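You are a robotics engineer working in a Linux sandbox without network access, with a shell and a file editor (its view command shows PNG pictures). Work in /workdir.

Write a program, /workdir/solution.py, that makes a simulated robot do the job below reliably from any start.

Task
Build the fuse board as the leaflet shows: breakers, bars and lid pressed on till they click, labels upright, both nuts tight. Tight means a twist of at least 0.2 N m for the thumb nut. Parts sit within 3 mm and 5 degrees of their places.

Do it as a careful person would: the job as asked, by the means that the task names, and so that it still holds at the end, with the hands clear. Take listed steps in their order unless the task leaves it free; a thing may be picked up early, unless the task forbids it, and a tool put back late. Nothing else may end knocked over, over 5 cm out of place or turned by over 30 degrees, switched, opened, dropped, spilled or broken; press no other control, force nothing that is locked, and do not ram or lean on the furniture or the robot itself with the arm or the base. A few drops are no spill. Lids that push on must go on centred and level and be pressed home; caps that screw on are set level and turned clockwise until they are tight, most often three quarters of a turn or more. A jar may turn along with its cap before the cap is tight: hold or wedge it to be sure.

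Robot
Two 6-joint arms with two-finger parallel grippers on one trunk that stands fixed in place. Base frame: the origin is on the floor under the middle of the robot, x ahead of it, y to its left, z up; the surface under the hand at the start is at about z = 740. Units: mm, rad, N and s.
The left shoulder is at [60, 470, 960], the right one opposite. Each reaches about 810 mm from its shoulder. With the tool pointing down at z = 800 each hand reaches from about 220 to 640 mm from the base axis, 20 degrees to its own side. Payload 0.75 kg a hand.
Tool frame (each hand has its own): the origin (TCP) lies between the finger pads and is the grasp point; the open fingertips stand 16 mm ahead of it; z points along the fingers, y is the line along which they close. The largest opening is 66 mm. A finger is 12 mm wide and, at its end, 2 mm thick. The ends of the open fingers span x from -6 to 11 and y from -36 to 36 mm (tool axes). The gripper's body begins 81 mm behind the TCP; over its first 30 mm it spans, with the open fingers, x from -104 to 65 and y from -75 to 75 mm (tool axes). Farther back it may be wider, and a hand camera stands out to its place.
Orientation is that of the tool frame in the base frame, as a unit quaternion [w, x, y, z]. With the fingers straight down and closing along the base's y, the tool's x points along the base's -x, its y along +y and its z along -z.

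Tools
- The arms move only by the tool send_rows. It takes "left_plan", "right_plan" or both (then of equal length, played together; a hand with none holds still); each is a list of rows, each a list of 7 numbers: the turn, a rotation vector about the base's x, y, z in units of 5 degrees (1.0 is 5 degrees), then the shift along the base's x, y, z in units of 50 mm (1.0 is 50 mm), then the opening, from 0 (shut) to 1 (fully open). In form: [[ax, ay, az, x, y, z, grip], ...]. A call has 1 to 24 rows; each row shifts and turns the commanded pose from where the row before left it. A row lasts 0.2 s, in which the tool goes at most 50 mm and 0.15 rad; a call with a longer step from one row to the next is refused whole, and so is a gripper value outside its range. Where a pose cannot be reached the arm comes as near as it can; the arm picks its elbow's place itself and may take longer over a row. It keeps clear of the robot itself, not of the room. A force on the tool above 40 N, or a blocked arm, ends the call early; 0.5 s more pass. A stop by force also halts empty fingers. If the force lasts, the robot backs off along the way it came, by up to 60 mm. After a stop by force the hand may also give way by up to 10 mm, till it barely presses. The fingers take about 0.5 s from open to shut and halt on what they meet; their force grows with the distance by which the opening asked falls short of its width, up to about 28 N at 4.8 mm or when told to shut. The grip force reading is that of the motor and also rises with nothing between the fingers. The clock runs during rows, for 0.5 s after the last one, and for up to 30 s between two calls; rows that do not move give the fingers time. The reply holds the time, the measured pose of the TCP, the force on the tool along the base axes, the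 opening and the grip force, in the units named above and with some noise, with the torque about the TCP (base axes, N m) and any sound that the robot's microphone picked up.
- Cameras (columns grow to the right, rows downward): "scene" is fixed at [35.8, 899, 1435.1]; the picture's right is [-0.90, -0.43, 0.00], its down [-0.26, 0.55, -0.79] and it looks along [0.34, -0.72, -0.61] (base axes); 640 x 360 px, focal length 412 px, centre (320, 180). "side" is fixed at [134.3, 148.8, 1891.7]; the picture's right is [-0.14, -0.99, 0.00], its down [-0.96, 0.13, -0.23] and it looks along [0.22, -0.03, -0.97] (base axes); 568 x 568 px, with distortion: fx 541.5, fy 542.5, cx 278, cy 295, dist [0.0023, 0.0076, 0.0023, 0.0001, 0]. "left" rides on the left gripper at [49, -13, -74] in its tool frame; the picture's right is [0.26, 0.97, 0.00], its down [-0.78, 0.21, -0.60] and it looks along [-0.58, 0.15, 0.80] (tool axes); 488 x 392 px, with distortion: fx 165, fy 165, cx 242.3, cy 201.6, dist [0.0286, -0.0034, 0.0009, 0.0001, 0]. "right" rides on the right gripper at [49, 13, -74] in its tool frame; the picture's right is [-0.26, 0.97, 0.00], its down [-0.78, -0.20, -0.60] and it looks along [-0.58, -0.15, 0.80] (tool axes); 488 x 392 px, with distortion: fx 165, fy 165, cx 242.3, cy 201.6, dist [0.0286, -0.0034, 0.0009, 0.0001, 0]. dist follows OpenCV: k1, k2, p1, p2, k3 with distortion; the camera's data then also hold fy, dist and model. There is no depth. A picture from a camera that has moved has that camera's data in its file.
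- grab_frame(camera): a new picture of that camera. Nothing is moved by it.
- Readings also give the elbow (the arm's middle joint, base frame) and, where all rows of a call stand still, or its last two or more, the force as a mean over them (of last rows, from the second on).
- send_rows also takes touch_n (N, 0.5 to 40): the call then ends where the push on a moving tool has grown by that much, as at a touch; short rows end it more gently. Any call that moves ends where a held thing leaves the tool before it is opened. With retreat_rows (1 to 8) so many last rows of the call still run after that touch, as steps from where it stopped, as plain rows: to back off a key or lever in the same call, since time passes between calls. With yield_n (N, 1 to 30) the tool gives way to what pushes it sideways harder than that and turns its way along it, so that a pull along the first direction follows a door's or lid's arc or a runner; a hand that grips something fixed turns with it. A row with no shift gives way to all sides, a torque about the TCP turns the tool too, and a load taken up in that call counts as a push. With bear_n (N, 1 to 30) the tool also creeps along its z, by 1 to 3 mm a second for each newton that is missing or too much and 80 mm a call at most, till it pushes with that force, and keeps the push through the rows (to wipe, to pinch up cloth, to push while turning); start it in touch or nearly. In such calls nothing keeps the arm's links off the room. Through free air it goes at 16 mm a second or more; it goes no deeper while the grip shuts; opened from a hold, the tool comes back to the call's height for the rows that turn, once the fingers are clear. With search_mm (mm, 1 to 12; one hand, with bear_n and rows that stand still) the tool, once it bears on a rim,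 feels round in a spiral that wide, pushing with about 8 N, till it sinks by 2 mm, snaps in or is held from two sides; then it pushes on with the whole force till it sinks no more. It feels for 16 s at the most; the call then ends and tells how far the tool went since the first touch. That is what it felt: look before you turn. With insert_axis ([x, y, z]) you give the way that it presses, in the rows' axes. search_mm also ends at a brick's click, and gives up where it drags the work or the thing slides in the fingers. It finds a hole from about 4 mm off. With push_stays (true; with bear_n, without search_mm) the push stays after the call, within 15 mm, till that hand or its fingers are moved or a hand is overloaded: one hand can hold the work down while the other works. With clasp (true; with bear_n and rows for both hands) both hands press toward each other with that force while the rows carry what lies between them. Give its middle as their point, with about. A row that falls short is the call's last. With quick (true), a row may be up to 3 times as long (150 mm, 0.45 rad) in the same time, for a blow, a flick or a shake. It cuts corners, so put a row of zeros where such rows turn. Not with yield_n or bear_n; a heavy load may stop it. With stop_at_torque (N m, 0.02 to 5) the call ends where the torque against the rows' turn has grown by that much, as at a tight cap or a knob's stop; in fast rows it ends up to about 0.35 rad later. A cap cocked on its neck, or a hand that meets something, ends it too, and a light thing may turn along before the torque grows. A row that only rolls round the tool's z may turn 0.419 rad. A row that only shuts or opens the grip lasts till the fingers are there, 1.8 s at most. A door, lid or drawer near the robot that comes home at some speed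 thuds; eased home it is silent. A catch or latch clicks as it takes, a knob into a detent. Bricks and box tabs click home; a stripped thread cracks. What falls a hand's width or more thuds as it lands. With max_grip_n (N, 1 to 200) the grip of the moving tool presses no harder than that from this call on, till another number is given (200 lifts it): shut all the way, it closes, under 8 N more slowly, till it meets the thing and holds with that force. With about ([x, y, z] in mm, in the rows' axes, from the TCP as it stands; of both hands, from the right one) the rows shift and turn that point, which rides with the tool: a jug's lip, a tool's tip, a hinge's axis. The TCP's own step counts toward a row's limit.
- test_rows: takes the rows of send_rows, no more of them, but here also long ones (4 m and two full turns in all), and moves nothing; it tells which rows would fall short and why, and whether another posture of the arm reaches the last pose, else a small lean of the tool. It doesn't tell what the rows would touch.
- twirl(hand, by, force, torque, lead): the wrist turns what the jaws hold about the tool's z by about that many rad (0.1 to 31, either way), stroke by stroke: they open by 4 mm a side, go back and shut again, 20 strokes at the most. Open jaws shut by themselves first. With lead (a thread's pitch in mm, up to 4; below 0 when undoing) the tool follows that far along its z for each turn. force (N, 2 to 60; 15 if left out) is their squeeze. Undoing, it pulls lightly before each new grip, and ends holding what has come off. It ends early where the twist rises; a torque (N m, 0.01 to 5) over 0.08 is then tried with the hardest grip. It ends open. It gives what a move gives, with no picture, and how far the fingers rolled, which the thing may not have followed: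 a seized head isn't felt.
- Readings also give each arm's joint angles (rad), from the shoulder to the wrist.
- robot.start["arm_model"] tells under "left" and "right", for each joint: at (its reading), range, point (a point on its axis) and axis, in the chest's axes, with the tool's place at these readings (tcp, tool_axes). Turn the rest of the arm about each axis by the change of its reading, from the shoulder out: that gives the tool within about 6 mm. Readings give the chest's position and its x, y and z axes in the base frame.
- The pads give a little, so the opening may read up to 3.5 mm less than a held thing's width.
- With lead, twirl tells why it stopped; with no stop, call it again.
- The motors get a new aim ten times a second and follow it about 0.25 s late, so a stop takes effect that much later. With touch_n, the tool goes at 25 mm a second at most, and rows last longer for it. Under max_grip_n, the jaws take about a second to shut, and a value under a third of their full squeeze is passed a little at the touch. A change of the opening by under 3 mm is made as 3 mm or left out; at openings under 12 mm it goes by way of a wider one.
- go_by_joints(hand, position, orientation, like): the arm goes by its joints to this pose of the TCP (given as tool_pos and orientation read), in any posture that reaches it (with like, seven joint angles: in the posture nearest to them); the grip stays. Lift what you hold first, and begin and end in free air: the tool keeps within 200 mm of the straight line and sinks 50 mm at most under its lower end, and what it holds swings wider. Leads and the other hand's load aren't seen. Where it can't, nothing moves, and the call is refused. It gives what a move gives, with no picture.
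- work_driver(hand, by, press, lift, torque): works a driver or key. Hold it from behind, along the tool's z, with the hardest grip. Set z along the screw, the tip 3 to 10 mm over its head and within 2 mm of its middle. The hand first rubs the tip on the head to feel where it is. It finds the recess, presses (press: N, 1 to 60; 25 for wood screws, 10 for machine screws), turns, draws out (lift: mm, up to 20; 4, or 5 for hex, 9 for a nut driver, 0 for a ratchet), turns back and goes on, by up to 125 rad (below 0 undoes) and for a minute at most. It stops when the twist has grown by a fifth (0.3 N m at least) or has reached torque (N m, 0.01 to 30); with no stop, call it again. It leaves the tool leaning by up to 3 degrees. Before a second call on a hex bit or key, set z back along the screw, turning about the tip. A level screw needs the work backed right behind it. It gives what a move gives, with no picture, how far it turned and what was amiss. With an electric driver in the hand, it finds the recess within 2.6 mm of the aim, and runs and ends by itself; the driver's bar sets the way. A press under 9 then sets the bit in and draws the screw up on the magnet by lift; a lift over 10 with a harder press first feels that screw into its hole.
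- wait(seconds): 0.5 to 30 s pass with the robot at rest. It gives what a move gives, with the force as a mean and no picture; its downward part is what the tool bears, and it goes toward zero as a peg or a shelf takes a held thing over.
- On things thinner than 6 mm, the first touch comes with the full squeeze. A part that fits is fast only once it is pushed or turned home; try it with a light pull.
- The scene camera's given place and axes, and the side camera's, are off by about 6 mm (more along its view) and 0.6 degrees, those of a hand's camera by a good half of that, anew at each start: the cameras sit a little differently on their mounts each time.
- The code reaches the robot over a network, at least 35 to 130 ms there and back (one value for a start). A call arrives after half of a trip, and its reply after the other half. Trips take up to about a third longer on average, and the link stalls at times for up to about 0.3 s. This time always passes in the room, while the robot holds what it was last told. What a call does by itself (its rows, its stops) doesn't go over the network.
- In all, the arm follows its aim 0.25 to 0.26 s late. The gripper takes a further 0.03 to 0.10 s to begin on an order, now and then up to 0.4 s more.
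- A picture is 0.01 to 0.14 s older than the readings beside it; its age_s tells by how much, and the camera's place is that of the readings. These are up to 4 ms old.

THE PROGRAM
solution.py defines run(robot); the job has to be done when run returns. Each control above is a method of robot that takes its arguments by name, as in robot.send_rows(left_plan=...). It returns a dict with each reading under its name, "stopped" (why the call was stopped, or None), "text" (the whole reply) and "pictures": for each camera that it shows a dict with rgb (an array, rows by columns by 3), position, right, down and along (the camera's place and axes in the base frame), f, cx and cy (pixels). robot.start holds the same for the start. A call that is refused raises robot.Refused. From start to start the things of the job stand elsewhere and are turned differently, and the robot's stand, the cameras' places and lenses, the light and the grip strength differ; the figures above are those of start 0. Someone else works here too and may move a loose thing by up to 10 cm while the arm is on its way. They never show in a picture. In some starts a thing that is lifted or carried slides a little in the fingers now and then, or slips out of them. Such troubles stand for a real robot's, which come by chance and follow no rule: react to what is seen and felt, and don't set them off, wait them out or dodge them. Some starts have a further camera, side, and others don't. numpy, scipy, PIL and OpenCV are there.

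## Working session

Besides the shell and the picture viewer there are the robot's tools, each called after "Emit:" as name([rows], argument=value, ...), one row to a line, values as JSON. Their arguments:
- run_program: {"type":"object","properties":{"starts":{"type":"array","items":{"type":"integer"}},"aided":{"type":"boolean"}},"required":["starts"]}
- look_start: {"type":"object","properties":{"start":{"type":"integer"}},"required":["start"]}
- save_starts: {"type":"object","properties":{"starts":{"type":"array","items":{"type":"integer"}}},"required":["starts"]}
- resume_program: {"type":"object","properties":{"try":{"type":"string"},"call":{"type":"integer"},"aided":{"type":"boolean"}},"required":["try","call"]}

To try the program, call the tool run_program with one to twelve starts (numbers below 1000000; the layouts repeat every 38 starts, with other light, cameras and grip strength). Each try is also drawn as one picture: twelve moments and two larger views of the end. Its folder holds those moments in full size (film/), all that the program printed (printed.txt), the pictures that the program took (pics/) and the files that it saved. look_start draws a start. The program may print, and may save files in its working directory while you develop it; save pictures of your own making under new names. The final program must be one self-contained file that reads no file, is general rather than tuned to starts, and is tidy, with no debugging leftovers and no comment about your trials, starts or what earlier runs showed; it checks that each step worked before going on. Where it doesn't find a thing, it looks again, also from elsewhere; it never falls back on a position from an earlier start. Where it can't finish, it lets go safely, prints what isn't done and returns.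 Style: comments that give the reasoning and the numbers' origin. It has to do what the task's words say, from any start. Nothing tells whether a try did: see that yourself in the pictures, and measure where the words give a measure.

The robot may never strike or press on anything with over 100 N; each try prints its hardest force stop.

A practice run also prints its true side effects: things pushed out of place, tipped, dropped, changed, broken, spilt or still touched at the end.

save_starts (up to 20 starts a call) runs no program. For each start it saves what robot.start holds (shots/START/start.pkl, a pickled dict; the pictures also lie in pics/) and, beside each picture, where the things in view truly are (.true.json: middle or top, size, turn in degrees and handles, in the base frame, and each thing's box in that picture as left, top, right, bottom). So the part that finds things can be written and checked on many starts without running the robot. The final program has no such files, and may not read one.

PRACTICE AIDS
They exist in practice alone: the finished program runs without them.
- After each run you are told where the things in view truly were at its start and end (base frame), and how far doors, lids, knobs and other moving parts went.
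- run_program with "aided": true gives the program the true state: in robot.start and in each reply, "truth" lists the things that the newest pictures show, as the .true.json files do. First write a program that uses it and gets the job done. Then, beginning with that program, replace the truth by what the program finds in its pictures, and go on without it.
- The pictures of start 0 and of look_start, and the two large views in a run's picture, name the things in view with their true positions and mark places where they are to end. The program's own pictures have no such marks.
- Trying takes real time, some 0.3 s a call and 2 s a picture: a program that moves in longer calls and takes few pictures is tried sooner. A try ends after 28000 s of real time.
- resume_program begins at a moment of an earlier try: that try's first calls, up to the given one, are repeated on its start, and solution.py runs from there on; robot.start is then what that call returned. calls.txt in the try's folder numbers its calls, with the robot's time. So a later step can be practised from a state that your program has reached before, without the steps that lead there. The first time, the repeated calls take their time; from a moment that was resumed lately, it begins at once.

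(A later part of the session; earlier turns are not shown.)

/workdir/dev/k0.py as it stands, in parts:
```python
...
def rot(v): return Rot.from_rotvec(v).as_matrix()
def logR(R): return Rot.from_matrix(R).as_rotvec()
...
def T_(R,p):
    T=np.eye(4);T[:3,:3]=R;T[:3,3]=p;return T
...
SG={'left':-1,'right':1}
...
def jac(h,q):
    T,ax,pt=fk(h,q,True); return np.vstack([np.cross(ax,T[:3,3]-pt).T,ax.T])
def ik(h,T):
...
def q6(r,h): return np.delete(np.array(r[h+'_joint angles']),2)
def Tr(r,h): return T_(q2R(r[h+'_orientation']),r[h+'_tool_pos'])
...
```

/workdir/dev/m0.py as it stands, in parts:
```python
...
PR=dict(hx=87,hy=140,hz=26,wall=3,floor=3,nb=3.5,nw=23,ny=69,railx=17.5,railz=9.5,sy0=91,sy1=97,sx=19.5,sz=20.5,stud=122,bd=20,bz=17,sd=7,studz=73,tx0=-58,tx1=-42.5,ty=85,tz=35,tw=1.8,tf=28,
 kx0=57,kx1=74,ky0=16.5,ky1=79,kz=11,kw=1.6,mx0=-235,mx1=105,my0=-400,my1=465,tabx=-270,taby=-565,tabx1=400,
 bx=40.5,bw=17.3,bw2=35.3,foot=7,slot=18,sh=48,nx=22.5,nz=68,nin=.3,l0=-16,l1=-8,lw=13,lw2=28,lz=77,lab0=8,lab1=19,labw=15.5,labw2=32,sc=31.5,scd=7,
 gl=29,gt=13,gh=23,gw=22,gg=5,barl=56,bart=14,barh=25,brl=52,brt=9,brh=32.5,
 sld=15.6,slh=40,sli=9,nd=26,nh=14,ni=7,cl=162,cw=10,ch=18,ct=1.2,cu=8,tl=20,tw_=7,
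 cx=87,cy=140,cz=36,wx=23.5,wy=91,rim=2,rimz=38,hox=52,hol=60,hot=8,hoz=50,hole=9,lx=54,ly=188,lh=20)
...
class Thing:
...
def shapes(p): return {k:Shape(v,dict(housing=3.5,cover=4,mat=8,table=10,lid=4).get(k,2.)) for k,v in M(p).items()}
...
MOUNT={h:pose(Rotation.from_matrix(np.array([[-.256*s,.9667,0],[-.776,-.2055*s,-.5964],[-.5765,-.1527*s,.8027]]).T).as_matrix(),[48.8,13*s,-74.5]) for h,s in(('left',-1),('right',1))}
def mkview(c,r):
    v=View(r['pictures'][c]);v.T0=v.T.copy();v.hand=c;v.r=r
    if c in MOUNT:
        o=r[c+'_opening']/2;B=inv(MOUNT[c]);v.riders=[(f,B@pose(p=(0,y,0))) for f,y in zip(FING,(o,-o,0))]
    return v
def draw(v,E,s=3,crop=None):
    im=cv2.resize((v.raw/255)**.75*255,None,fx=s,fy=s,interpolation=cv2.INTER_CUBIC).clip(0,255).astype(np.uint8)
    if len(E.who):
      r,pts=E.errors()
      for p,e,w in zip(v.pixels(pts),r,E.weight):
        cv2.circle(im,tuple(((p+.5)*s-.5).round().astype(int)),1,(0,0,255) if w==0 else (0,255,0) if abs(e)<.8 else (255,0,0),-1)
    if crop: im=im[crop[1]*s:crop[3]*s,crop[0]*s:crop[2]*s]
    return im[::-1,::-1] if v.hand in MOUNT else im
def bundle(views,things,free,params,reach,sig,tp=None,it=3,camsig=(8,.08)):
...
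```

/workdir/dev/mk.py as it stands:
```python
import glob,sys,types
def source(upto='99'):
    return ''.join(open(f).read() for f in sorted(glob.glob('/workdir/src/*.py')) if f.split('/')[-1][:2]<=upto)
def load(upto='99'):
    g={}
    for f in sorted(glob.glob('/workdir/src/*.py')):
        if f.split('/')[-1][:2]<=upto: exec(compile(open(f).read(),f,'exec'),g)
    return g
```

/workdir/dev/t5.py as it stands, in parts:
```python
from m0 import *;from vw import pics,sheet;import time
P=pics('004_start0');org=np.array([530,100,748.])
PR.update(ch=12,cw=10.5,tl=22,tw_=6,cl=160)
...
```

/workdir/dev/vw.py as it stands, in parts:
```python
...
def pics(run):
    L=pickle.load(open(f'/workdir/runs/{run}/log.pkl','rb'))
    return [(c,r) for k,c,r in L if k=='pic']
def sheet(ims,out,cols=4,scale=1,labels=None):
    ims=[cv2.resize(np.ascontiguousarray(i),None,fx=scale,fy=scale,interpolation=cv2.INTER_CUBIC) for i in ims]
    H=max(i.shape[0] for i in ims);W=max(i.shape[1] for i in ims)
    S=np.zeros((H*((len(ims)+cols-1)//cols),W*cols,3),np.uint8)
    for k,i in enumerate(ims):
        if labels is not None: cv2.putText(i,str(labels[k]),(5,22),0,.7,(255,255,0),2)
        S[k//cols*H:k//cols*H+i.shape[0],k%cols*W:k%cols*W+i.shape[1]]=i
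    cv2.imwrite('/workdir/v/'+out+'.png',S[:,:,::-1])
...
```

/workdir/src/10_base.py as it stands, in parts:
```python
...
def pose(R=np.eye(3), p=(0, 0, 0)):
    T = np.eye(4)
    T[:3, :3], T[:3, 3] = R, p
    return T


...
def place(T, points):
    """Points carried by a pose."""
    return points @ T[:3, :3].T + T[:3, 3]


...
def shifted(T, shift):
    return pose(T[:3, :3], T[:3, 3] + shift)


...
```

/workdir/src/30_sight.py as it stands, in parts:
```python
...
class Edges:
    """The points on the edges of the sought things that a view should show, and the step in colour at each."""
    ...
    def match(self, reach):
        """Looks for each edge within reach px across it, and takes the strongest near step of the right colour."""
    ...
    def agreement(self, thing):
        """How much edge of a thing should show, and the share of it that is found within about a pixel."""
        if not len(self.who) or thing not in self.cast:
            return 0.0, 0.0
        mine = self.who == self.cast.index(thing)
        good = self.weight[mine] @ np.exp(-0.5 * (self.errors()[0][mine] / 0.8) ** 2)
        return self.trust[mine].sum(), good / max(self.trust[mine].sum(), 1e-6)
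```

View /workdir/v/a.png

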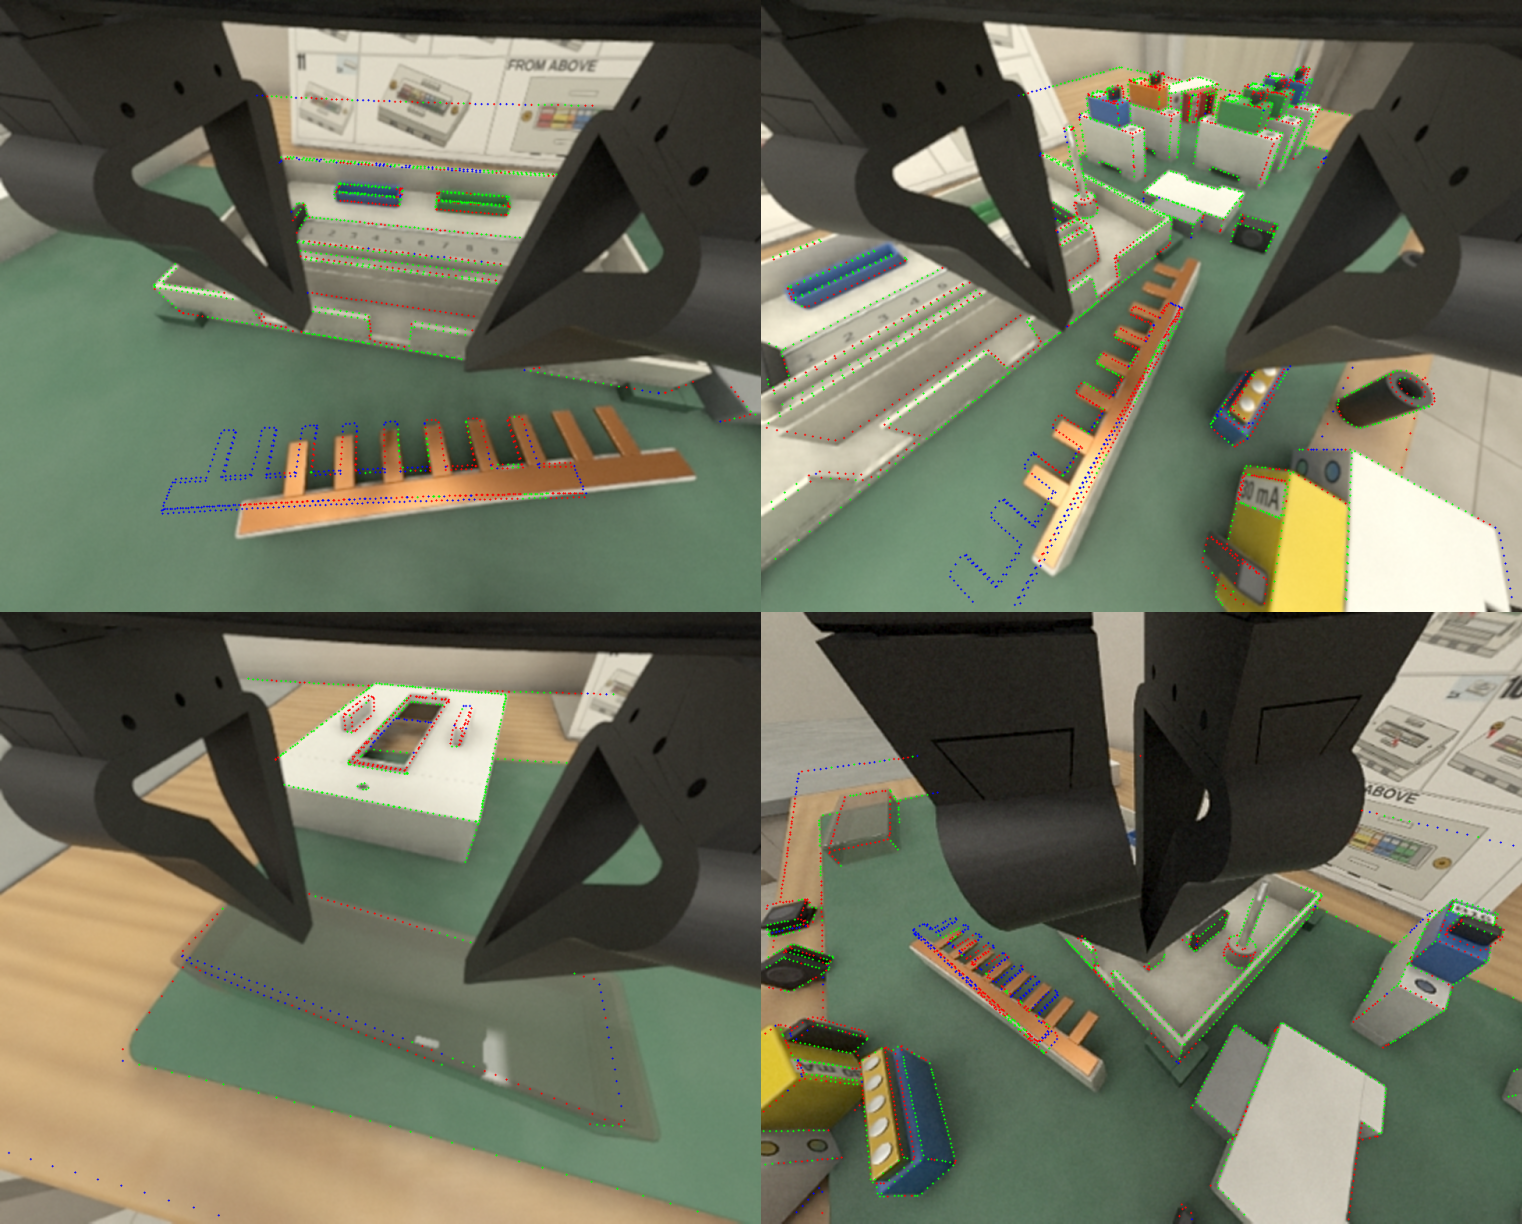

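```bash
cd /workdir/dev; cat > t6.py <<'E'
from m0 import *;from vw import pics,sheet;import time
P=pics('004_start0');org=np.array([530,100,748.])
PR.update(ch=12,cw=10.5,tl=22,tw_=6,cl=160,tabx=-280,lx=56,ly=196)
S=shapes(PR)
V=[mkview(*p) for p in P]
cams,objs=pickle.load(open('st.pkl','rb'))
for v,T in zip(V,cams): v.T=shifted(T,Z*1.5);v.T1=v.T.copy()
F=[]
for k,T,T0,sig in objs:
    t=Thing(k,shifted(T,Z*1.5),S[k]);t.T0=T0;t.sig=np.array(sig,float);F.append(t)
    if len(F)<=6: t.sig=np.array([.3,.3,.003,.0001,.0001,.01 if k!='cover' else .1])
    elif k in('comb','lid','nut','sleeve'): t.sig=np.array([9,9,.003,.0001,.0001,.1]);t.T0=pose(rot(Z*np.arctan2(T[1,0],T[0,0])),np.r_[T[:2,3],748 if T[2,3]>744 else 740]);t.T=t.T0.copy()
    else: t.T0=t.T.copy();t.sig=np.array([3,3,3,.1,.1,.1])
    if k=='comb': t.T=t.T@pose(p=(-4,-36,0));t.T0=t.T.copy()
    if k=='neutral': t.T0=pose(rot(Z*-.01),(332.5,30,748));t.T=t.T0.copy();t.sig=np.array([1,1,.003,.0001,.0001,.1])
O1,O2=[t for t in F if t.kind=='orange']
Hs=Thing('housing',pose(p=org+Z*1.5),S['housing']);Hs.T0=Hs.T.copy();Hs.sig=[1,1,2,.0001,.0001,.01];F.append(Hs)
W=[Thing(k,pose(p=org),S[k]) for k in('table','mat')]
def th(v):
    i=V.index(v);return W+[t for t in F if t is not(O2 if i<=36 else O1)]
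skip={'tabx1','tf','ct'}
par=[k for k in PR if k not in skip]
for reach,sig,pp in((7,3,[]),(5,2,par),(4,2,par),(3,1.5,par),(3,1,par),(2,1,par),(2,.8,par)):
    Es,m,sd=bundle(V,th,F,pp,reach,sig,camsig=(3,.03));print(m)
    S=shapes(PR)
    for t in F+W: t.shape=S[t.kind]
print({k:(round(float(PR[k]),1),round(float(sd[k]),1)) if sd[k]>.15 else round(float(PR[k]),2) for k in par})
Es=[Edges(v,th(v),th(v)) for v in V]
for E in Es: E.match(2)
for t in F:
    a=np.array([E.agreement(t) for E in Es]);print(t.kind,a[:,0].sum().round(),((a[:,0]@a[:,1])/a[:,0].sum()).round(2),place(t.T,t.shape.middle).round(1),t.T[:3,3].round(1),round(np.arctan2(t.T[1,0],t.T[0,0])/DEG,2))
sheet([cv2.resize(draw(V[i],Es[i],2),None,fx=.78,fy=.78,interpolation=cv2.INTER_AREA) for i in(3,11,22,17)],'a',cols=2)
pickle.dump(([v.T for v in V],[(t.kind,t.T,t.T0,t.sig) for t in F]),open('st2.pkl','wb'));json.dump(PR,open('pr2.json','w'))
E
time python t6.py
```

```text
0.5311471412578576
0.34066901272499356
0.29114087765329044
0.2694745663791659
0.2594332840894168
0.24531132143010154
0.24017337225052934
{'hx': 87.08, 'hy': 140.0, 'hz': 26.56, 'wall': 3.35, 'floor': 2.1, 'nb': 6.7, 'nw': 23.3, 'ny': 70.06, 'railx': 17.8, 'railz': 10.0, 'sy0': 90.36, 'sy1': 97.49, 'sx': 19.58, 'sz': 19.96, 'stud': 121.84, 'bd': 17.98, 'bz': 18.53, 'sd': 5.88, 'studz': 72.14, 'tx0': -59.05, 'tx1': -41.72, 'ty': 85.59, 'tz': 35.99, 'tw': 2.57, 'kx0': 53.87, 'kx1': 72.07, 'ky0': 17.28, 'ky1': 78.57, 'kz': (12.3, 1.0), 'kw': 0.19, 'mx0': -232.27, 'mx1': 106.36, 'my0': -404.37, 'my1': (463.5, 0.2), 'tabx': -271.25, 'taby': (-566.3, 0.2), 'bx': 40.33, 'bw': 16.42, 'bw2': 34.41, 'foot': 7.37, 'slot': 18.27, 'sh': 47.26, 'nx': 22.08, 'nz': 67.27, 'nin': 0.02, 'l0': -13.4, 'l1': -6.36, 'lw': 12.28, 'lw2': (30.9, 0.2), 'lz': 75.72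, 'lab0': 7.85, 'lab1': 18.29, 'labw': 16.1, 'labw2': 34.22, 'sc': (31.5, 1.0), 'scd': (7.0, 1.0), 'gl': 28.45, 'gt': 12.57, 'gh': 22.01, 'gw': (22.0, 0.2), 'gg': 4.8, 'barl': 55.48, 'bart': 13.41, 'barh': 26.37, 'brl': 51.94, 'brt': 7.82, 'brh': 34.13, 'sld': 15.81, 'slh': 39.61, 'sli': 9.31, 'nd': 25.29, 'nh': 16.62, 'ni': 6.01, 'cl': 162.91, 'cw': 9.78, 'ch': 22.61, 'cu': 7.93, 'tl': 21.08, 'tw_': 7.2, 'cx': 86.89, 'cy': 139.79, 'cz': 34.5, 'wx': 23.3, 'wy': 90.36, 'rim': -0.17, 'rimz': 39.8, 'hox': 54.81, 'hol': (62.0, 0.2), 'hot': 8.39, 'hoz': 47.56, 'hole': 7.4, 'lx': 57.34, 'ly': (191.3, 0.2), 'lh': 23.99}
blue 1823.0 0.8 [ 467.7 -264.7  785.9] [ 467.7 -264.7  748. ] -0.01
blue 3465.0 0.77 [ 577.6 -104.9  785.9] [ 577.6 -104.9  748. ] 0.04
green 1975.0 0.76 [ 467.7 -219.9  785.9] [ 467.7 -219.9  748. ] 0.05
green 3115.0 0.78 [ 467.7 -174.9  785.9] [ 467.7 -174.9  748. ] 0.02
cover 7549.0 0.73 [605.9 477.2 771.8] [605.9 477.2 748. ] 81.86
orange 1474.0 0.76 [ 577.5 -164.9  785.9] [ 577.5 -164.9  748. ] 0.24
main 2396.0 0.78 [ 610.6 -298.5  764.5] [ 646.  -312.1  764.5] 69.05
trip 1540.0 0.72 [281.3  75.7 762.7] [245.4  66.  755.5] -75.37
blank 3139.0 0.83 [460.1 -87.3 756. ] [ 465.3 -120.6  755.9] 8.91
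neutral 1274.0 0.58 [332.7  30.  765.1] [332.7  30.  748. ] 0.07
earth 1129.0 0.62 [ 366.4 -246.9  754.9] [ 361.1 -230.7  754.8] -98.09
grommet 870.0 0.85 [391.7 -83.9 758.8] [391.7 -84.  747.8] 102.47
grommet 360.0 0.66 [275.  282.1 746.6] [285.8 279.7 746.5] -168.13
grommet 423.0 0.68 [286.1 188.7 755.9] [290.1 187.5 745.7] -107.97
orange 697.0 0.72 [ 587.1 -202.4  755.7] [ 592.5 -165.   755.4] -8.34
comb 7951.0 0.72 [389.4  62.4 759.9] [381.6  60.1 748. ] 17.03
lid 1246.0 0.63 [351.5 450.6 760. ] [351.5 450.6 748. ] 172.65
sleeve 156.0 0.79 [300.9 -83.9 767.8] [300.9 -83.9 748. ] 1.05
sleeve 270.0 0.87 [284.8  -4.  759.8] [284.8  -4.  740. ] 14.1
nut 369.0 0.55 [ 308.9 -218.   756.3] [ 308.9 -218.   748. ] 0.01
housing 21667.0 0.76 [529.5 100.  784.8] [529.5 100.  748.7] 0.02
real	0m30.477s
user	0m42.401s
sys	0m0.699s
```

View /workdir/v/a.png

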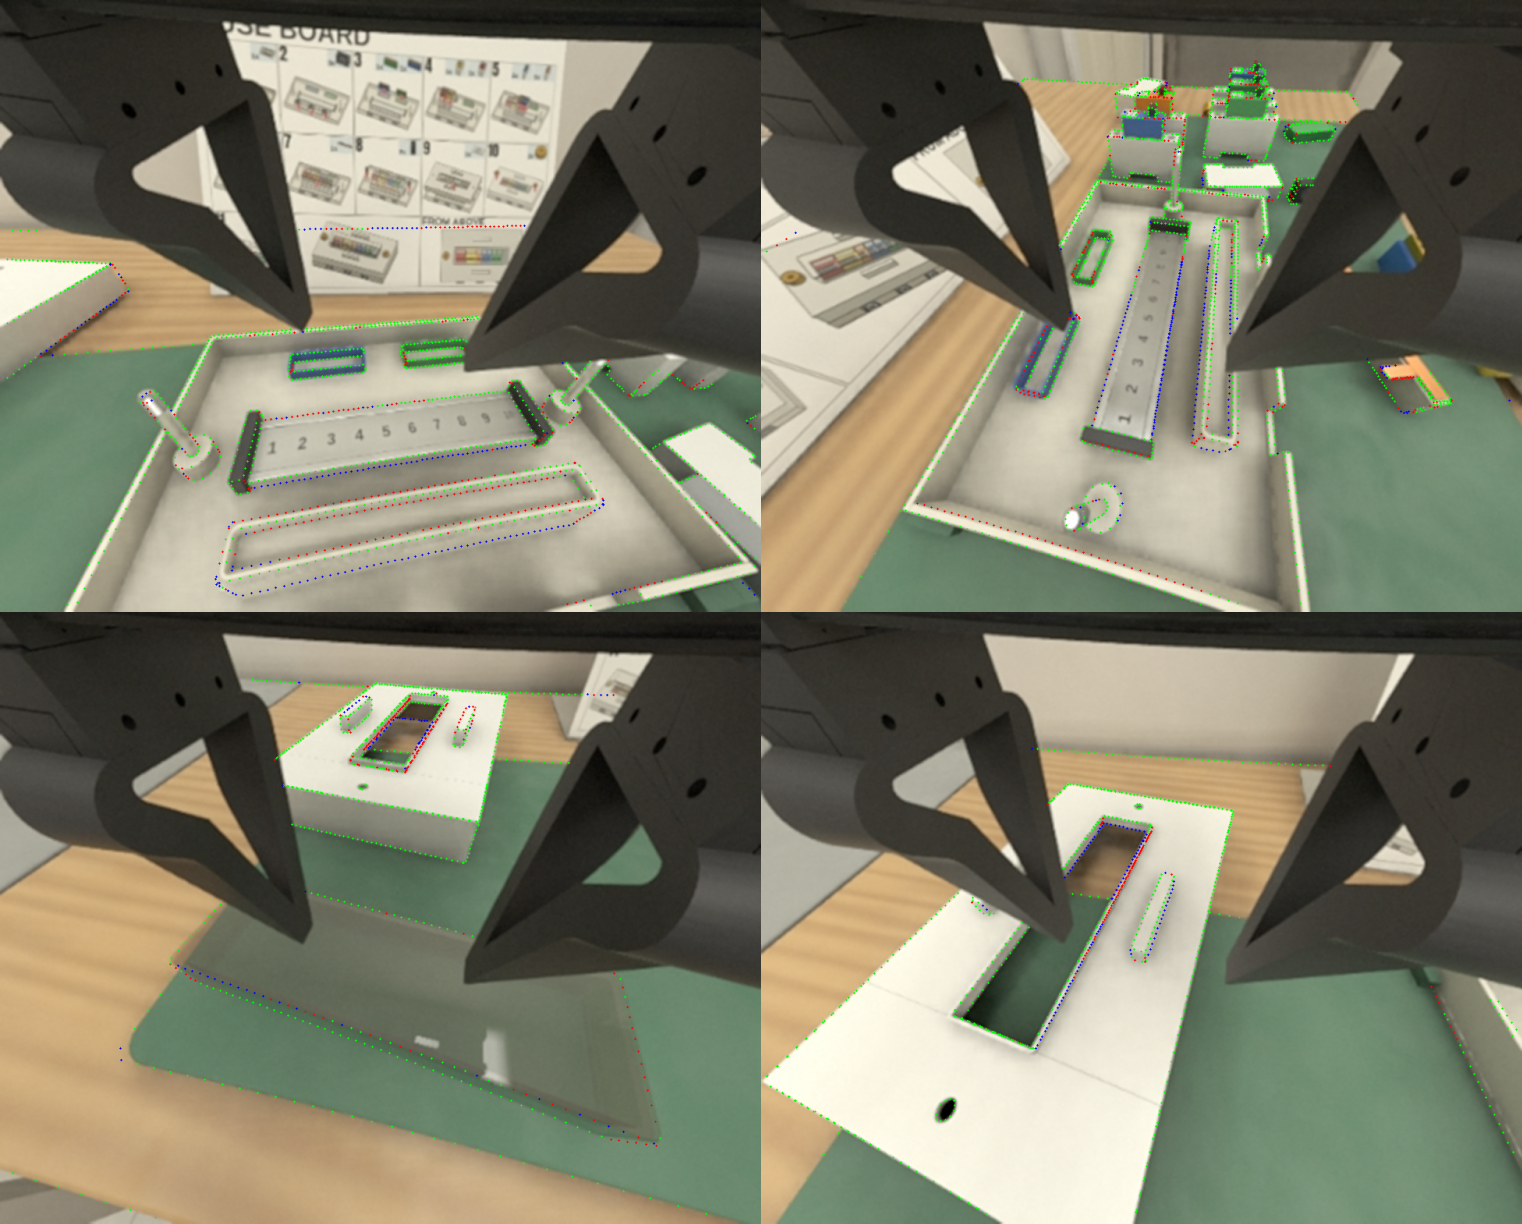

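```bash
cd /workdir/dev; cat > t7.py <<'E'
from m0 import *;from vw import pics;import k0
from scipy.optimize import least_squares
np.set_printoptions(precision=2,suppress=True,linewidth=170)
L=pickle.load(open('/workdir/runs/004_start0/log.pkl','rb'))
P=pics('004_start0');cams,_=pickle.load(open('st2.pkl','rb'))
V=[mkview(*p) for p in P]
def grav(h,q):
    T,ax,pt=k0.fk(h,q,True);E,W=pt[2],pt[3];cs=[(pt[0]+E)/2,(E+W)/2,W+.45*(T[:3,3]-W)];ms=[.8,.6,1.];first=[1,2,5]
    return np.array([sum(m*9.81e-3*np.cross(c-pt[j],-Z)@ax[j] for c,m,f in zip(cs,ms,first) if j<=f) for j in range(6)])
for h in('left','right'):
    idx=[i for i,v in enumerate(V) if v.hand==h and i not in(31,47)]
    Q=[k0.q6(V[i].r,h) for i in idx];G=np.array([grav(h,q) for q in Q])
    mv=[]
    prev={}
    for k,c,r in L:
        if k=='pic': mv.append(last.get(h) if 0 else dq)
        else:
            q=k0.q6(r,h)
            if 'q' in prev and np.abs(q-prev['q']).max()>.01: dq=q-prev['q']
            elif 'q' not in prev: dq=q*0
            prev['q']=q
    DQ=np.array([mv[i] for i in idx])
    print(h,'fk mismatch',np.std([gap(k0.fk(h,q)@MOUNT[h],V[i].T0) for q,i in zip(Q,idx)],0)*[1,1,1,57,57,57])
    def res(x,mode):
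        o=[]
        for q,g,d,i in zip(Q,G,DQ,idx):
            e=x[:6].copy()
            if mode>0: e=e+x[12:18]*g
            if mode>1: e=e+x[18:24]*np.tanh(g/.02)
            if mode>2: e=e+x[24:30]*np.sign(d)
            corr=inv(k0.fk(h,q))@V[i].T0@inv(MOUNT[h])
            T=k0.fk(h,q+e*DEG)@corr@MOUNT[h]@pose(rot(x[9:12]*DEG),x[6:9])
            o.append(gap(T,cams[i])*[1,1,1,2/DEG,2/DEG,2/DEG])
        return np.r_[np.ravel(o),x*.1]
    for mode in range(4):
        s=least_squares(res,np.zeros(30),args=(mode,),loss='soft_l1');r=s.fun[:-30].reshape(-1,6)/[1,1,1,2,2,2]
        print(mode,'rms',r.std(0));print('  ',s.x.reshape(-1,6)[:2+mode])
    if h=='left': print(np.c_[idx,r,G][::2])
E
time python t7.py
```

```text
left fk mismatch [0.36 0.27 0.34 0.05 0.06 0.04]
0 rms [1.02 1.98 0.67 0.15 0.19 0.1 ]
   [[ 1.11 -0.34  1.28 -2.36 -2.47  1.2 ]
 [ 2.4   2.02 -5.9  -0.1  -1.3   2.14]]
1 rms [1.03 1.96 0.64 0.14 0.2  0.1 ]
   [[ 1.1  -0.68  1.55 -2.37 -2.4   1.18]
 [ 2.32  1.7  -5.56 -0.1  -1.29  2.12]
 [-0.    0.04 -0.09 -0.21  0.19  0.  ]]
2 rms [1.01 1.95 0.63 0.14 0.22 0.11]
   [[ 1.1  -0.35  0.77 -2.38 -2.45  1.09]
 [ 2.33  1.53 -5.49 -0.07 -1.21  2.07]
 [-0.    0.04 -0.09  1.42  0.96  0.  ]
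 [-0.   -0.35  0.77 -0.17 -0.18  0.  ]]
3 rms [1.02 1.91 0.63 0.15 0.23 0.12]
   [[ 1.11 -0.35  0.76 -2.39 -2.43  1.1 ]
 [ 2.27  1.58 -5.43 -0.09 -1.24  2.06]
 [-0.    0.04 -0.08  1.15  0.71  0.  ]
 [-0.   -0.35  0.76 -0.09 -0.14 -0.  ]
 [ 0.02  0.01  0.01  0.05 -0.05  0.02]]
[[ 0.    0.16 -0.82  0.59  0.03  0.17 -0.11  0.    6.13  3.8  -0.01  0.01 -0.  ]
 [ 2.   -0.26  0.01 -0.13 -0.05  0.03 -0.06  0.    8.27  3.68 -0.   -0.01  0.  ]
 [ 4.   -0.7   0.22 -0.24  0.26 -0.55  0.19  0.    9.03  4.02 -0.01  0.36 -0.  ]
 [ 6.    0.67 -0.18 -0.64  0.22  0.08  0.07  0.    8.96  3.9   0.    0.27  0.  ]
 [ 8.    0.16 -0.76 -0.36 -0.06 -0.09 -0.06  0.    7.7   3.22  0.   -0.03 -0.  ]
 [10.   -0.11  0.22  0.04  0.12  0.16 -0.06  0.    8.94  3.76 -0.13  0.06 -0.  ]
 [12.    0.38  0.21 -0.24  0.04 -0.25 -0.07  0.    9.01  3.85  0.01  0.35 -0.  ]
 [14.    0.06 -1.17  0.05  0.21  0.14 -0.04  0.    8.25  3.55 -0.01 -0.05  0.  ]
 [16.   -0.79  0.24  0.37 -0.01 -0.16 -0.04  0.    8.29  3.57 -0.02 -0.04  0.  ]
 [18.   -2.6   1.43  0.87 -0.06 -0.29 -0.1   0.    8.43  3.8   0.01  0.29  0.  ]
 [20.   -1.54  1.2   1.21 -0.16 -0.2   0.03  0.    7.26  3.29 -0.   -0.02  0.  ]
 [22.    0.15 -0.1   0.13 -0.06 -0.27  0.07  0.    4.63  2.29 -0.01 -0.01  0.  ]
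 [24.    0.22 -1.63 -0.12  0.16  0.1   0.04  0.    5.34  2.53 -0.    0.01  0.  ]
 [26.    0.64 -0.62 -0.49  0.04  0.11  0.02  0.    7.47  3.2  -0.    0.   -0.  ]
 [28.    0.53 -3.09 -1.01  0.14  0.07  0.04  0.    7.57  3.29 -0.01 -0.05 -0.  ]]
right fk mismatch [0.21 0.38 0.49 0.06 0.07 0.05]
0 rms [0.51 0.8  0.37 0.08 0.1  0.04]
   [[ 1.3  -0.03  0.51 -2.89 -1.72 -0.26]
 [-0.74  0.27 -1.32 -0.18  0.12  0.12]]
1 rms [0.5  0.8  0.35 0.07 0.12 0.04]
   [[ 1.3  -0.16  0.54 -2.87 -1.66 -0.26]
 [-0.71  0.01 -0.89 -0.2   0.13  0.13]
 [-0.    0.01 -0.01  1.53  0.37  0.  ]]
2 rms [0.51 0.78 0.35 0.06 0.12 0.04]
   [[ 1.3  -0.08  0.26 -2.9  -1.68 -0.28]
 [-0.73 -0.05 -0.89 -0.18  0.11  0.14]
 [-0.    0.01 -0.    3.3   0.47  0.  ]
 [-0.   -0.08  0.26 -0.12 -0.03  0.  ]]
3 rms [0.48 0.74 0.37 0.07 0.13 0.05]
   [[ 1.3  -0.06  0.18 -2.92 -1.67 -0.48]
 [-0.52 -0.07 -0.89 -0.18 -0.01  0.31]
 [-0.    0.01  0.04  3.38  0.09  0.  ]
 [-0.   -0.06  0.18 -0.16  0.   -0.  ]
 [-0.   -0.02 -0.01 -0.03 -0.07 -0.01]]
real	0m10.593s
user	0m10.517s
sys	0m0.233s
```

```bash
cd /workdir/dev; sed -i 's/if h==.left.: print(np.c_\[idx,r,G\]\[::2\])/print(np.c_[idx,r,[[*gap(V[i].T0,cams[i])*[1,1,1,57,57,57]] for i in idx]])/; s/for mode in range(4)/for mode in range(1)/' t7.py; python t7.py
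```

```text
left fk mismatch [0.36 0.27 0.34 0.05 0.06 0.04]
0 rms [1.02 1.98 0.67 0.15 0.19 0.1 ]
   [[ 1.11 -0.34  1.28 -2.36 -2.47  1.2 ]
 [ 2.4   2.02 -5.9  -0.1  -1.3   2.14]]
[[ 0.   -0.01 -0.75  1.07 -0.08  0.11 -0.1  -3.42 -1.8   0.47  1.36 -2.46 -2.82]
 [ 1.    0.29 -0.57  0.25 -0.02  0.2  -0.08 -4.41 -2.88  0.08  1.07 -2.5  -2.84]
 [ 2.   -0.21  0.13 -0.08 -0.02  0.06 -0.06 -5.45 -2.21  0.13  1.09 -2.56 -3.11]
 [ 3.   -0.7  -0.21 -0.38  0.14 -0.25  0.07 -6.74 -2.05  0.56  1.42 -3.03 -3.14]
 [ 4.   -0.81 -0.13 -0.28  0.29 -0.42  0.19 -6.8  -1.18  0.7   1.58 -3.55 -2.69]
 [ 5.   -0.08 -0.38 -0.3   0.37 -0.4   0.16 -7.2  -0.95  0.43  1.64 -3.73 -2.53]
 [ 6.    0.94 -0.57 -0.61  0.21 -0.02  0.06 -4.77 -0.96  0.53  0.98 -3.16 -3.  ]
 [ 7.    0.35 -0.48 -0.41 -0.03  0.13 -0.05 -6.03 -1.91  0.27  0.59 -2.46 -3.47]
 [ 8.    0.04 -0.63 -0.28 -0.01  0.01  0.01 -7.07 -2.38  0.78  0.74 -2.35 -3.67]
 [ 9.    0.77 -0.63 -1.1   0.12  0.02 -0.04 -6.15 -1.5   0.02  0.68 -2.73 -3.52]
 [10.    0.42  0.02 -0.2   0.04 -0.02 -0.05 -0.47 -1.42  2.04  0.94 -3.1  -2.69]
 [11.   -0.13  0.08  0.08  0.06  0.04 -0.   -0.11 -2.93  3.16  1.06 -2.75 -2.92]
 [12.    0.64  0.41 -0.35  0.17 -0.2  -0.06 -5.77 -1.42  0.95  1.71 -3.05 -3.27]
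 [13.    0.13  0.22  0.54  0.31 -0.03  0.15 -7.63 -3.36  2.17  1.8  -2.41 -3.59]
 [14.    0.06 -1.07  0.07  0.15  0.15 -0.01  1.4  -4.82  4.18  1.03 -2.46 -3.21]
 [15.   -0.52 -0.17  0.38  0.03  0.14  0.08  0.47 -2.8   3.78  1.4  -2.39 -3.01]
 [16.   -1.14  0.32  0.33 -0.02 -0.02  0.03 -1.16 -1.47  2.86  1.74 -2.32 -3.15]
 [17.   -1.81  1.07  1.07 -0.14 -0.11  0.01 -4.79 -1.38  1.97  2.06 -1.89 -3.35]
 [18.   -2.36  1.74  0.89  0.04 -0.25 -0.13 -6.95 -2.18  2.04  2.71 -1.98 -3.36]
 [19.   -3.61  1.17  1.5  -0.07 -0.25 -0.09 -5.85 -4.23  1.9   2.52 -1.43 -3.19]
 [20.   -1.82  0.96  1.45 -0.19 -0.1   0.02 -6.22 -2.5   2.15  1.96 -1.62 -3.59]
 [21.   -1.15 -0.71  0.23  0.15 -0.25  0.05 -5.55 -0.55  1.36  2.12 -1.9  -3.83]
 [22.   -0.37 -0.21  0.32 -0.09 -0.22  0.1  -5.68  0.69  2.35  1.49 -1.86 -4.16]
 [23.   -0.58 -2.39  0.04  0.12 -0.28  0.24 -8.09 -5.4   2.51  1.2  -1.92 -4.04]
 [24.    0.25 -1.93 -0.04  0.02 -0.02  0.03 -6.36  0.07  1.65  0.5  -2.2  -4.15]
 [25.   -0.37  9.1  -1.03 -0.34 -0.48  0.33 -7.63  5.19  3.1  -0.32 -2.28 -3.94]
 [26.    0.66 -1.01 -0.47 -0.07  0.07  0.   -6.25 -0.88  0.53  0.37 -2.43 -3.72]
 [27.    0.88 -1.36 -0.79  0.07  0.16  0.05 -2.39 -1.11  0.58  0.28 -2.7  -3.33]
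 [28.    0.37 -2.84 -0.82  0.25  0.09 -0.01  0.09 -4.4   2.59 -0.03 -2.6  -3.58]]
right fk mismatch [0.21 0.38 0.49 0.06 0.07 0.05]
0 rms [0.51 0.8  0.37 0.08 0.1  0.04]
   [[ 1.3  -0.03  0.51 -2.89 -1.72 -0.26]
 [-0.74  0.27 -1.32 -0.18  0.12  0.12]]
[[32.   -0.48  0.19  0.63  0.12  0.04 -0.03 -1.98  2.12 -3.16 -1.21 -2.92  1.86]
 [33.   -0.39 -0.27  0.41  0.1   0.    0.   -2.82  1.8  -3.12 -1.27 -2.78  2.5 ]
 [34.   -0.    0.03 -0.07  0.06 -0.01 -0.01 -0.37  1.96 -2.35 -1.27 -2.56  2.66]
 [35.   -0.11  0.42  0.37 -0.05  0.05  0.03  1.17  4.98  0.2  -1.5  -2.32  2.41]
 [36.   -0.08 -0.9   0.07 -0.04 -0.08 -0.02 -1.6   3.45 -2.18 -1.58 -2.77  2.02]
 [37.   -1.2  -1.4   0.19 -0.05 -0.08 -0.06 -3.    2.89 -2.35 -2.   -2.34  2.67]
 [38.   -0.85 -0.96  0.13 -0.01  0.    0.08  0.97  4.1  -0.34 -2.05 -1.98  2.23]
 [39.   -0.52  0.52  0.26 -0.11  0.    0.02  2.61  5.23  0.94 -1.91 -1.76  2.97]
 [40.   -0.47 -0.05 -0.24  0.11 -0.07 -0.07 -3.41  0.13 -2.81 -0.78 -2.44  3.47]
 [41.    0.16  1.67 -0.55 -0.05 -0.03 -0.05  0.74  2.08 -1.87 -0.59 -2.21  3.57]
 [42.    0.34  0.82 -0.43  0.05  0.02 -0.02 -4.33  1.73 -3.59 -0.29 -2.88  3.03]
 [43.    0.1   0.12 -0.61  0.08  0.02  0.   -2.89  2.26 -3.62 -0.59 -2.87  2.7 ]
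 [44.    0.6   0.19  0.11 -0.06  0.01  0.01 -1.83  3.77 -2.07 -0.72 -2.97  2.17]
 [45.   -0.34 -0.13 -0.17 -0.13 -0.37 -0.05 -3.86  4.18 -2.17 -1.12 -3.36  2.1 ]
 [46.    0.77  1.42 -0.52 -0.04 -0.02 -0.02 -1.61  4.22 -2.77 -0.15 -2.96  2.37]]
```

```bash
cd /workdir/dev; cat > t8.py <<'E'
from k0 import *
np.set_printoptions(precision=2,suppress=True,linewidth=190)
L=pickle.load(open('/workdir/runs/004_start0/log.pkl','rb'))
prev={h:q6(L[0][2],h) for h in SG};pc={h:Tr(L[0][2],h) for h in SG}
n=0
for k,c,r in L:
    if k!='move':continue
    for h in SG:
        if np.abs(c[h]-pc[h]).max()>1e-6:
            q=q6(r,h);qc=ik(h,c[h]);J=jac(h,q);J[:3]/=1000
            tau=J.T@np.r_[r[h+'_contact_force'],r[h+'_wrist_torque']]
            Tm=Tr(r,h);e=np.linalg.solve(jac(h,q),np.r_[c[h][:3,3]-Tm[:3,3],logR(c[h][:3,:3]@Tm[:3,:3].T)])
            n+=1
            if n<27 or 38<n<50: print(h[0],np.sign(q-prev[h]).astype(int),(e*1000).round(1),tau)
            prev[h]=q;pc[h]=c[h]
print(r['text'])
E
python t8.py
```

```text
r [-1 -1  1  1 -1 -1] [ -0.3 -10.4   7.6  -9.6 -10.8  -0.5] [ 0.02 -0.05 -2.94  0.11 -1.63  0.02]
l [-1  1  1  1 -1 -1] [ -1.6  22.5 -14.1  -4.8  -0.9   3. ] [ 0.26 -1.76 -1.74  0.08 -0.08  0.01]
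l [ 1  1 -1 -1 -1  1] [  4.   17.4 -35.   -4.7  21.4   4.7] [-0.6   1.54  4.71 -0.28  3.07 -0.  ]
l [-1  1 -1  0 -1 -1] [  2.   20.3 -39.9  -5.   13.2   3.4] [0.19 1.54 4.85 0.04 3.63 0.03]
l [ 1  1  1 -1 -1 -1] [  6.8  18.8 -23.4 -12.6   9.4   8.9] [-0.5  -2.18 -2.18 -0.18 -0.71  0.06]
l [ 1  1 -1  1 -1 -1] [ 12.5  17.2 -39.1 -26.7   7.1  23.2] [-0.51  1.23  4.16 -0.21  3.11 -0.02]
l [ 1  1  1  1 -1 -1] [  9.3  12.7 -19.1 -29.4   3.8  25.4] [-0.15 -2.58 -2.08 -0.06 -0.63 -0.04]
l [ 1 -1 -1 -1  1  1] [  9.2 -29.4  -6.2 -21.5   3.3  24.2] [0.02 3.07 2.9  0.05 1.09 0.02]
l [-1 -1  1 -1  1  1] [ -4.  -26.3 -12.9   3.   13.8   0.8] [ 0.15 -0.23 -3.24  0.   -2.74 -0.06]
l [-1 -1  1  1 -1  1] [ -1.3 -25.6  -9.    2.4   7.5   4.7] [ 0.42 -0.5  -4.26  0.01 -2.68 -0.06]
l [ 1  1 -1 -1 -1 -1] [  5.9  17.5 -37.8  -8.4  20.1  -2.2] [-0.66  1.61  4.47  0.07  2.84  0.08]
l [-1  1 -1  1  1 -1] [  6.5   0.2  -7.5 -16.5 -15.9   6.6] [ 0.95  2.7   5.51 -0.16  3.66 -0.03]
l [-1  1 -1 -1  1 -1] [ 10.7 -13.1  21.7 -20.  -31.2  11.7] [-0.04  1.56  3.6   0.06  2.49  0.05]
l [-1 -1  1 -1 -1  1] [  9.3 -23.7  -5.9 -26.1  -2.   25.5] [-0.44 -0.65 -3.36 -0.07 -2.13  0.02]
l [-1 -1  1 -1 -1  1] [  5.1 -28.7 -19.6 -16.3  20.6  20.5] [ 0.42  1.8  -1.09  0.13 -1.54  0.02]
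l [-1 -1  0  1  1 -1] [ 12.4 -45.2  15.9 -15.4 -34.1   5.3] [-0.71  2.21  0.7  -0.19 -0.67  0.01]
l [-1  1 -1  1  1  1] [  8.6 -18.4  12.9 -15.6 -35.7  18.2] [ 0.49  1.86  3.78  0.07  2.15 -0.05]
l [-1  1  1  1 -1  1] [  6.4 -24.6  15.6 -19.9 -33.8  19.6] [ 0.25 -0.31 -1.83  0.04 -1.25 -0.03]
l [-1 -1  1 -1 -1  1] [  5.8 -25.2 -11.5 -13.5   5.5  17.3] [ 0.02 -0.39 -4.26  0.04 -2.96  0.02]
l [-1  1 -1 -1 -1 -1] [  9.6   6.4 -16.8 -26.9  -1.8  24.4] [0.28 0.58 3.83 0.13 2.81 0.03]
l [-1  1 -1  1  1  1] [  0.1  17.3 -31.   -4.   14.7   1.5] [ 0.47  2.17  5.08  0.03  3.26 -0.07]
l [ 1 -1  1  1 -1 -1] [  6.9 -23.1  -2.2  -5.1  -2.6  -1.5] [-0.62 -0.54 -4.13 -0.15 -2.48  0.05]
l [ 1 -1  1  1 -1 -1] [ 11.8  -4.8  -1.8 -21.1 -13.   14.9] [-0.19 -0.07 -3.4  -0.08 -1.89 -0.02]
l [ 0 -1  1  1 -1 -1] [ 22.9   9.4  -5.6 -26.2 -19.6  33.5] [-0.23 -0.07 -3.46 -0.12 -1.74 -0.02]
l [ 1  1 -1 -1 -1  1] [  5.9  26.2 -21.5   9.5   0.8  -4.3] [-0.16  0.9   3.24 -0.2   1.32 -0.1 ]
l [ 1  1 -1  1  1 -1] [  8.1  32.  -28.5  -3.8   6.2   1. ] [-0.3   0.41  3.11 -0.08  1.53  0.02]
r [-1 -1  1 -1 -1  1] [ -1.  -20.1  -2.4 -11.8   0.5  11.5] [-0.01  0.26 -1.64  0.07 -1.46  0.02]
r [-1  1 -1  1  1 -1] [  6.3 -10.8  25.1 -19.9 -37.7   9. ] [ 0.25  2.43  5.08  0.02  3.74 -0.03]
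r [-1 -1  1 -1 -1 -1] [  2.4 -39.3  27.3 -14.8 -47.4  10.2] [-0.07 -0.03 -3.68  0.13 -2.5   0.06]
r [ 1 -1  1 -1 -1  1] [  2.3  -4.8   1.2  -7.8 -16.4   9.6] [ 0.37  0.31 -3.03  0.24 -1.76  0.03]
r [ 1 -1  1  1 -1 -1] [ 19.1  -8.1   8.9 -26.  -25.2  33.1] [ 0.22 -0.05 -2.88  0.1  -1.52  0.03]
r [ 1  1 -1 -1  1  1] [ -0.3  15.9 -11.8   2.3  -0.1  -1.5] [0.02 1.07 3.81 0.08 2.03 0.01]
r [-1  1 -1  1  1 -1] [  2.1  12.4 -13.9 -11.3   7.6   7. ] [0.23 0.85 3.08 0.   1.96 0.01]
r [ 1  1 -1  1  1 -1] [  6.5  -0.1   4.  -15.7 -11.1   8.8] [ 0.13  2.1   4.74 -0.16  3.3  -0.02]
r [-1  1  1  1 -1  1] [  4.6 -27.7  14.3 -23.6 -15.1  25.3] [ 0.26 -0.52 -2.45  0.22 -1.7   0.05]
r [ 1 -1  1 -1  1 -1] [ 12.4   3.9   2.5 -18.3 -12.1  18.4] [-0.24  1.9   4.69 -0.05  3.17 -0.01]
r [-1 -1  1 -1  1  1] [ -1.8 -30.6  22.   -3.7  -8.9   5.2] [ 0.09 -0.05 -3.51  0.07 -2.8  -0.01]
t: 133.7
left_tool_pos: [349.9, 331.6, 1002.4]
left_orientation: [-0.006, 0.087, 0.996, -0.004]
left_contact_force: [1.8, -0.5, -0.8]
left_mean force: [2.09, -0.92, -0.42]
left_wrist_torque: [-0.01, -0.01, 0.0]
left_opening: 0.0
left_grasp_force: 21.6
left_joint angles: [0.438, -0.101, 0.0, 1.88, 0.012, 1.37, 0.262]
left_elbow: [86.0, 457.8, 1264.0]
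right_tool_pos: [353.9, -327.4, 1000.7]
right_orientation: [-0.005, -0.091, 0.996, 0.003]
right_contact_force: [8.7, 4.4, 0.7]
right_mean force: [8.21, 4.3, 0.79]
right_wrist_torque: [0.06, -0.31, -0.04]
right_opening: 0.0
right_grasp_force: 22.1
right_joint angles: [0.447, -0.082, 0.0, 1.866, 0.01, 1.365, 0.26]
right_elbow: [91.1, -455.0, 1263.9]
right joints allow a turn about the tool's z of: [2.793, -3.316]
chest position: [-0.1, 0.1, 960.0]
chest axes: [[1.0, 0.0, 0.0], [0.0, 1.0, 0.0], [0.0, 0.0, 1.0]]
```

```bash
cd /workdir/dev; cat > t8.py <<'E'
from k0 import *
np.set_printoptions(precision=1,suppress=True,linewidth=190)
L=pickle.load(open('/workdir/runs/004_start0/log.pkl','rb'))
pc={h:Tr(L[0][2],h) for h in SG}
n=0
for k,c,r in L:
    if k!='move':continue
    for h in SG:
        if np.abs(c[h]-pc[h]).max()>1e-6:
            q=q6(r,h);qc=ik(h,c[h])
            Tb=T_(rot(-.1*logR(c[h][:3,:3]@pc[h][:3,:3].T))@c[h][:3,:3],c[h][:3,3]*.9+.1*pc[h][:3,3]);dq=qc-ik(h,Tb)
            Tm=Tr(r,h);e=np.r_[c[h][:3,3]-Tm[:3,3],logR(c[h][:3,:3]@Tm[:3,:3].T)*1000]
            n+=1
            if n<20 or 38<n<46: print(h[0],(dq*1000).round().astype(int),e,(qc-ik(h,Tm))*1000,np.array(r[h+'_mean force']),np.array(r[h+'_wrist_torque'])*10)
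            pc[h]=c[h]
E
python t8.py
```

```text
r [-61 -29  27   0   1 -78] [  0.6  -1.9   1.1  -2.6 -16.3   2.3] [ -0.3 -10.4   7.7  -9.6 -10.8  -0.5] [8.3 5.  1.8] [-0.8  3.1 -0.2]
l [-32  15   2   0 -18 -32] [ 4.7 -1.  -5.2  8.   4.   4. ] [ -1.6  22.6 -14.4  -4.8  -0.6   3.1] [ 1.5 -1.7  4.8] [2.4 2.7 0.1]
l [ 12  36 -44   0   8  12] [ 2.4 -3.3  1.7  6.  -0.  -0. ] [  3.9  17.7 -35.5  -4.7  21.7   4.6] [-11.1   9.6  -3.7] [-1.5 -2.3  0. ]
l [ -3  16  -5   0 -11  -3] [ 5.4 -4.2  0.9  0.  -8.   0. ] [  2.   20.7 -40.6  -5.   13.5   3.3] [-12.1   8.6  -0.4] [2.5 2.6 0.3]
l [  1   2   3  -7 -31 -30] [ 1.5 -3.3 -3.2 10.5 -3.1 -1.1] [  6.7  18.9 -23.7 -12.5   9.7   8.7] [ 1.8 -0.9  3.6] [2.1 2.7 0.9]
l [  2  12 -15  14 -15 -40] [  3.3  -7.7   3.    3.  -21.3   0.7] [ 12.3  17.9 -40.2 -26.7   7.9  22.8] [-12.1  10.6   1.2] [2.9 2.4 0. ]
l [  4   2   3   6 -22  -9] [  0.4  -4.   -1.4   8.7 -10.    1.6] [  9.3  12.9 -19.4 -29.4   4.3  25.3] [ 2.8 -2.3  4.1] [ 2.9  2.1 -0.1]
l [ 9 -2 -4 -2 31 10] [  1.6  -4.9  19.7 -15.1 -31.3   7. ] [  9.3 -27.7  -9.  -21.9   4.6  24.1] [-4.   4.8 -4.6] [-2.5 -1.7  0.1]
l [-10  -2  15  14  21  62] [  4.8  -2.7  17.2 -20.  -16.    6. ] [ -3.9 -25.2 -14.8   3.   14.6   0.8] [ 9.5 -9.9 -4.4] [-2.4 -2.4 -0.6]
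l [ -9 -10  22   0 -12  25] [  4.5  -3.5  14.5 -18.9 -19.6   7.3] [ -1.3 -24.8 -10.2   2.3   7.8   4.8] [10.8 -9.5 -3.5] [ 2.9  1.9 -0.6]
l [ 16  22 -41  -7   3 -52] [ 2.1 -5.3  1.3  5.5 -6.9 -9.5] [  5.9  17.8 -38.3  -8.2  20.3  -2.5] [-9.6 12.5  0.6] [-2.9 -1.3  0.4]
l [ -21   19  -43   15   43 -144] [  3.6  -3.3   1.9  -0.4 -27.1  -1.9] [  6.5   0.3  -7.4 -16.6 -16.    6.7] [-15.1  11.    0.2] [-1.2 -3.1  0.3]
l [ -6   0  -4 -15  13  -2] [  0.5  -2.7   0.8   4.2 -29.7  -2.8] [ 10.7 -12.8  21.2 -20.3 -30.9  12.1] [-14.    9.1  -0.5] [-2.5 -2.6  0.6]
l [  7   6   8 -38 -52 137] [  3.6  -4.9  16.9  -5.8 -34.3   3.7] [  9.3 -22.5  -7.8 -26.6  -1.   25.5] [12.5 -7.6 -1.9] [1.6 3.2 0.1]
l [ -2  -1   2 -18   6  42] [  5.9  -4.   23.   -9.  -31.3  10.7] [  5.1 -26.7 -22.8 -16.1  21.9  19.8] [10.2 -6.7 -5.1] [-2.5 -1.8 -0.7]
l [  13   -6   -4  -26   54 -166] [  4.2  -6.4  18.3 -19.6 -62.1 -11.7] [ 12.4 -43.6  13.8 -16.  -33.5   5.6] [ 4.  -1.9 -5.2] [-2.5 -2.6  0.2]
l [-14   5  -8   0   4  39] [  4.2  -3.3   5.6  -1.4 -43.8   5.7] [  8.7 -17.9  12.6 -16.3 -35.6  18.7] [-11.2   4.7  -2.1] [-0.9 -3.2 -0.5]
l [-14   1   1   0  -3  38] [  4.7  -0.7   8.    8.  -46.2   7.2] [  6.5 -24.   15.1 -20.6 -33.7  20.1] [ 8.6 -2.6 -0.4] [ 1.1  2.1 -0.4]
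l [-18  -3   6   0  -3  87] [  5.4  -0.9  15.6  10.  -32.    6. ] [  5.9 -24.1 -13.1 -13.8   6.1  17.2] [16.4 -1.8 -2.1] [0.4 3.2 0.2]
r [-24   6   3  -9   4  50] [  4.2  -1.3  12.2  -1.3 -24.4  -8.1] [ -1.  -19.5  -3.4 -11.9   1.   11.5] [11.8  4.3 -2. ] [ 0.9  0.5 -0.1]
r [   0   16  -31   -5   33 -121] [  2.3   0.3  -1.4 -12.1 -28.    0.8] [  6.3 -10.4  24.7 -20.2 -37.5   9.5] [-17.8  -5.2   0.1] [ 0.8 -3.1  0.2]
r [ -1 -26  47   0 -22 -53] [  5.7   0.1  11.3   3.9 -60.7  -1.1] [  2.5 -38.5  26.5 -15.3 -47.4  10.8] [12.5  4.2 -3.2] [-0.1  3.4 -0.6]
r [ 35 -15  36   0 -21 209] [  3.1   1.7   1.5   6.  -20.   -2. ] [  2.4  -4.7   1.2  -8.  -16.5   9.9] [ 8.6  5.2 -4. ] [-1.2  3.2 -0.3]
r [  9   0   5   0  -5 -95] [  0.    4.1   1.   -0.9 -30.5   4.4] [ 19.2  -7.7   8.6 -27.3 -24.8  34.4] [ 7.3  4.7 -2.8] [-2.3  2.2 -0.2]
r [ 20  24 -55   0  31 125] [ 1.1  1.9 -4.3 -2.   4.  -0. ] [ -0.3  15.9 -11.9   2.3  -0.   -1.5] [-6.4 -9.   0.6] [ 3.1 -1.5 -0.1]
r [-10  23 -40   0  17 -62] [  1.5   0.2  -2.7 -11.6  -3.1  -0.3] [  2.1  12.5 -14.  -11.2   7.7   6.9] [-9.4 -9.4  0.5] [ 1.4 -2.4 -0.1]
```

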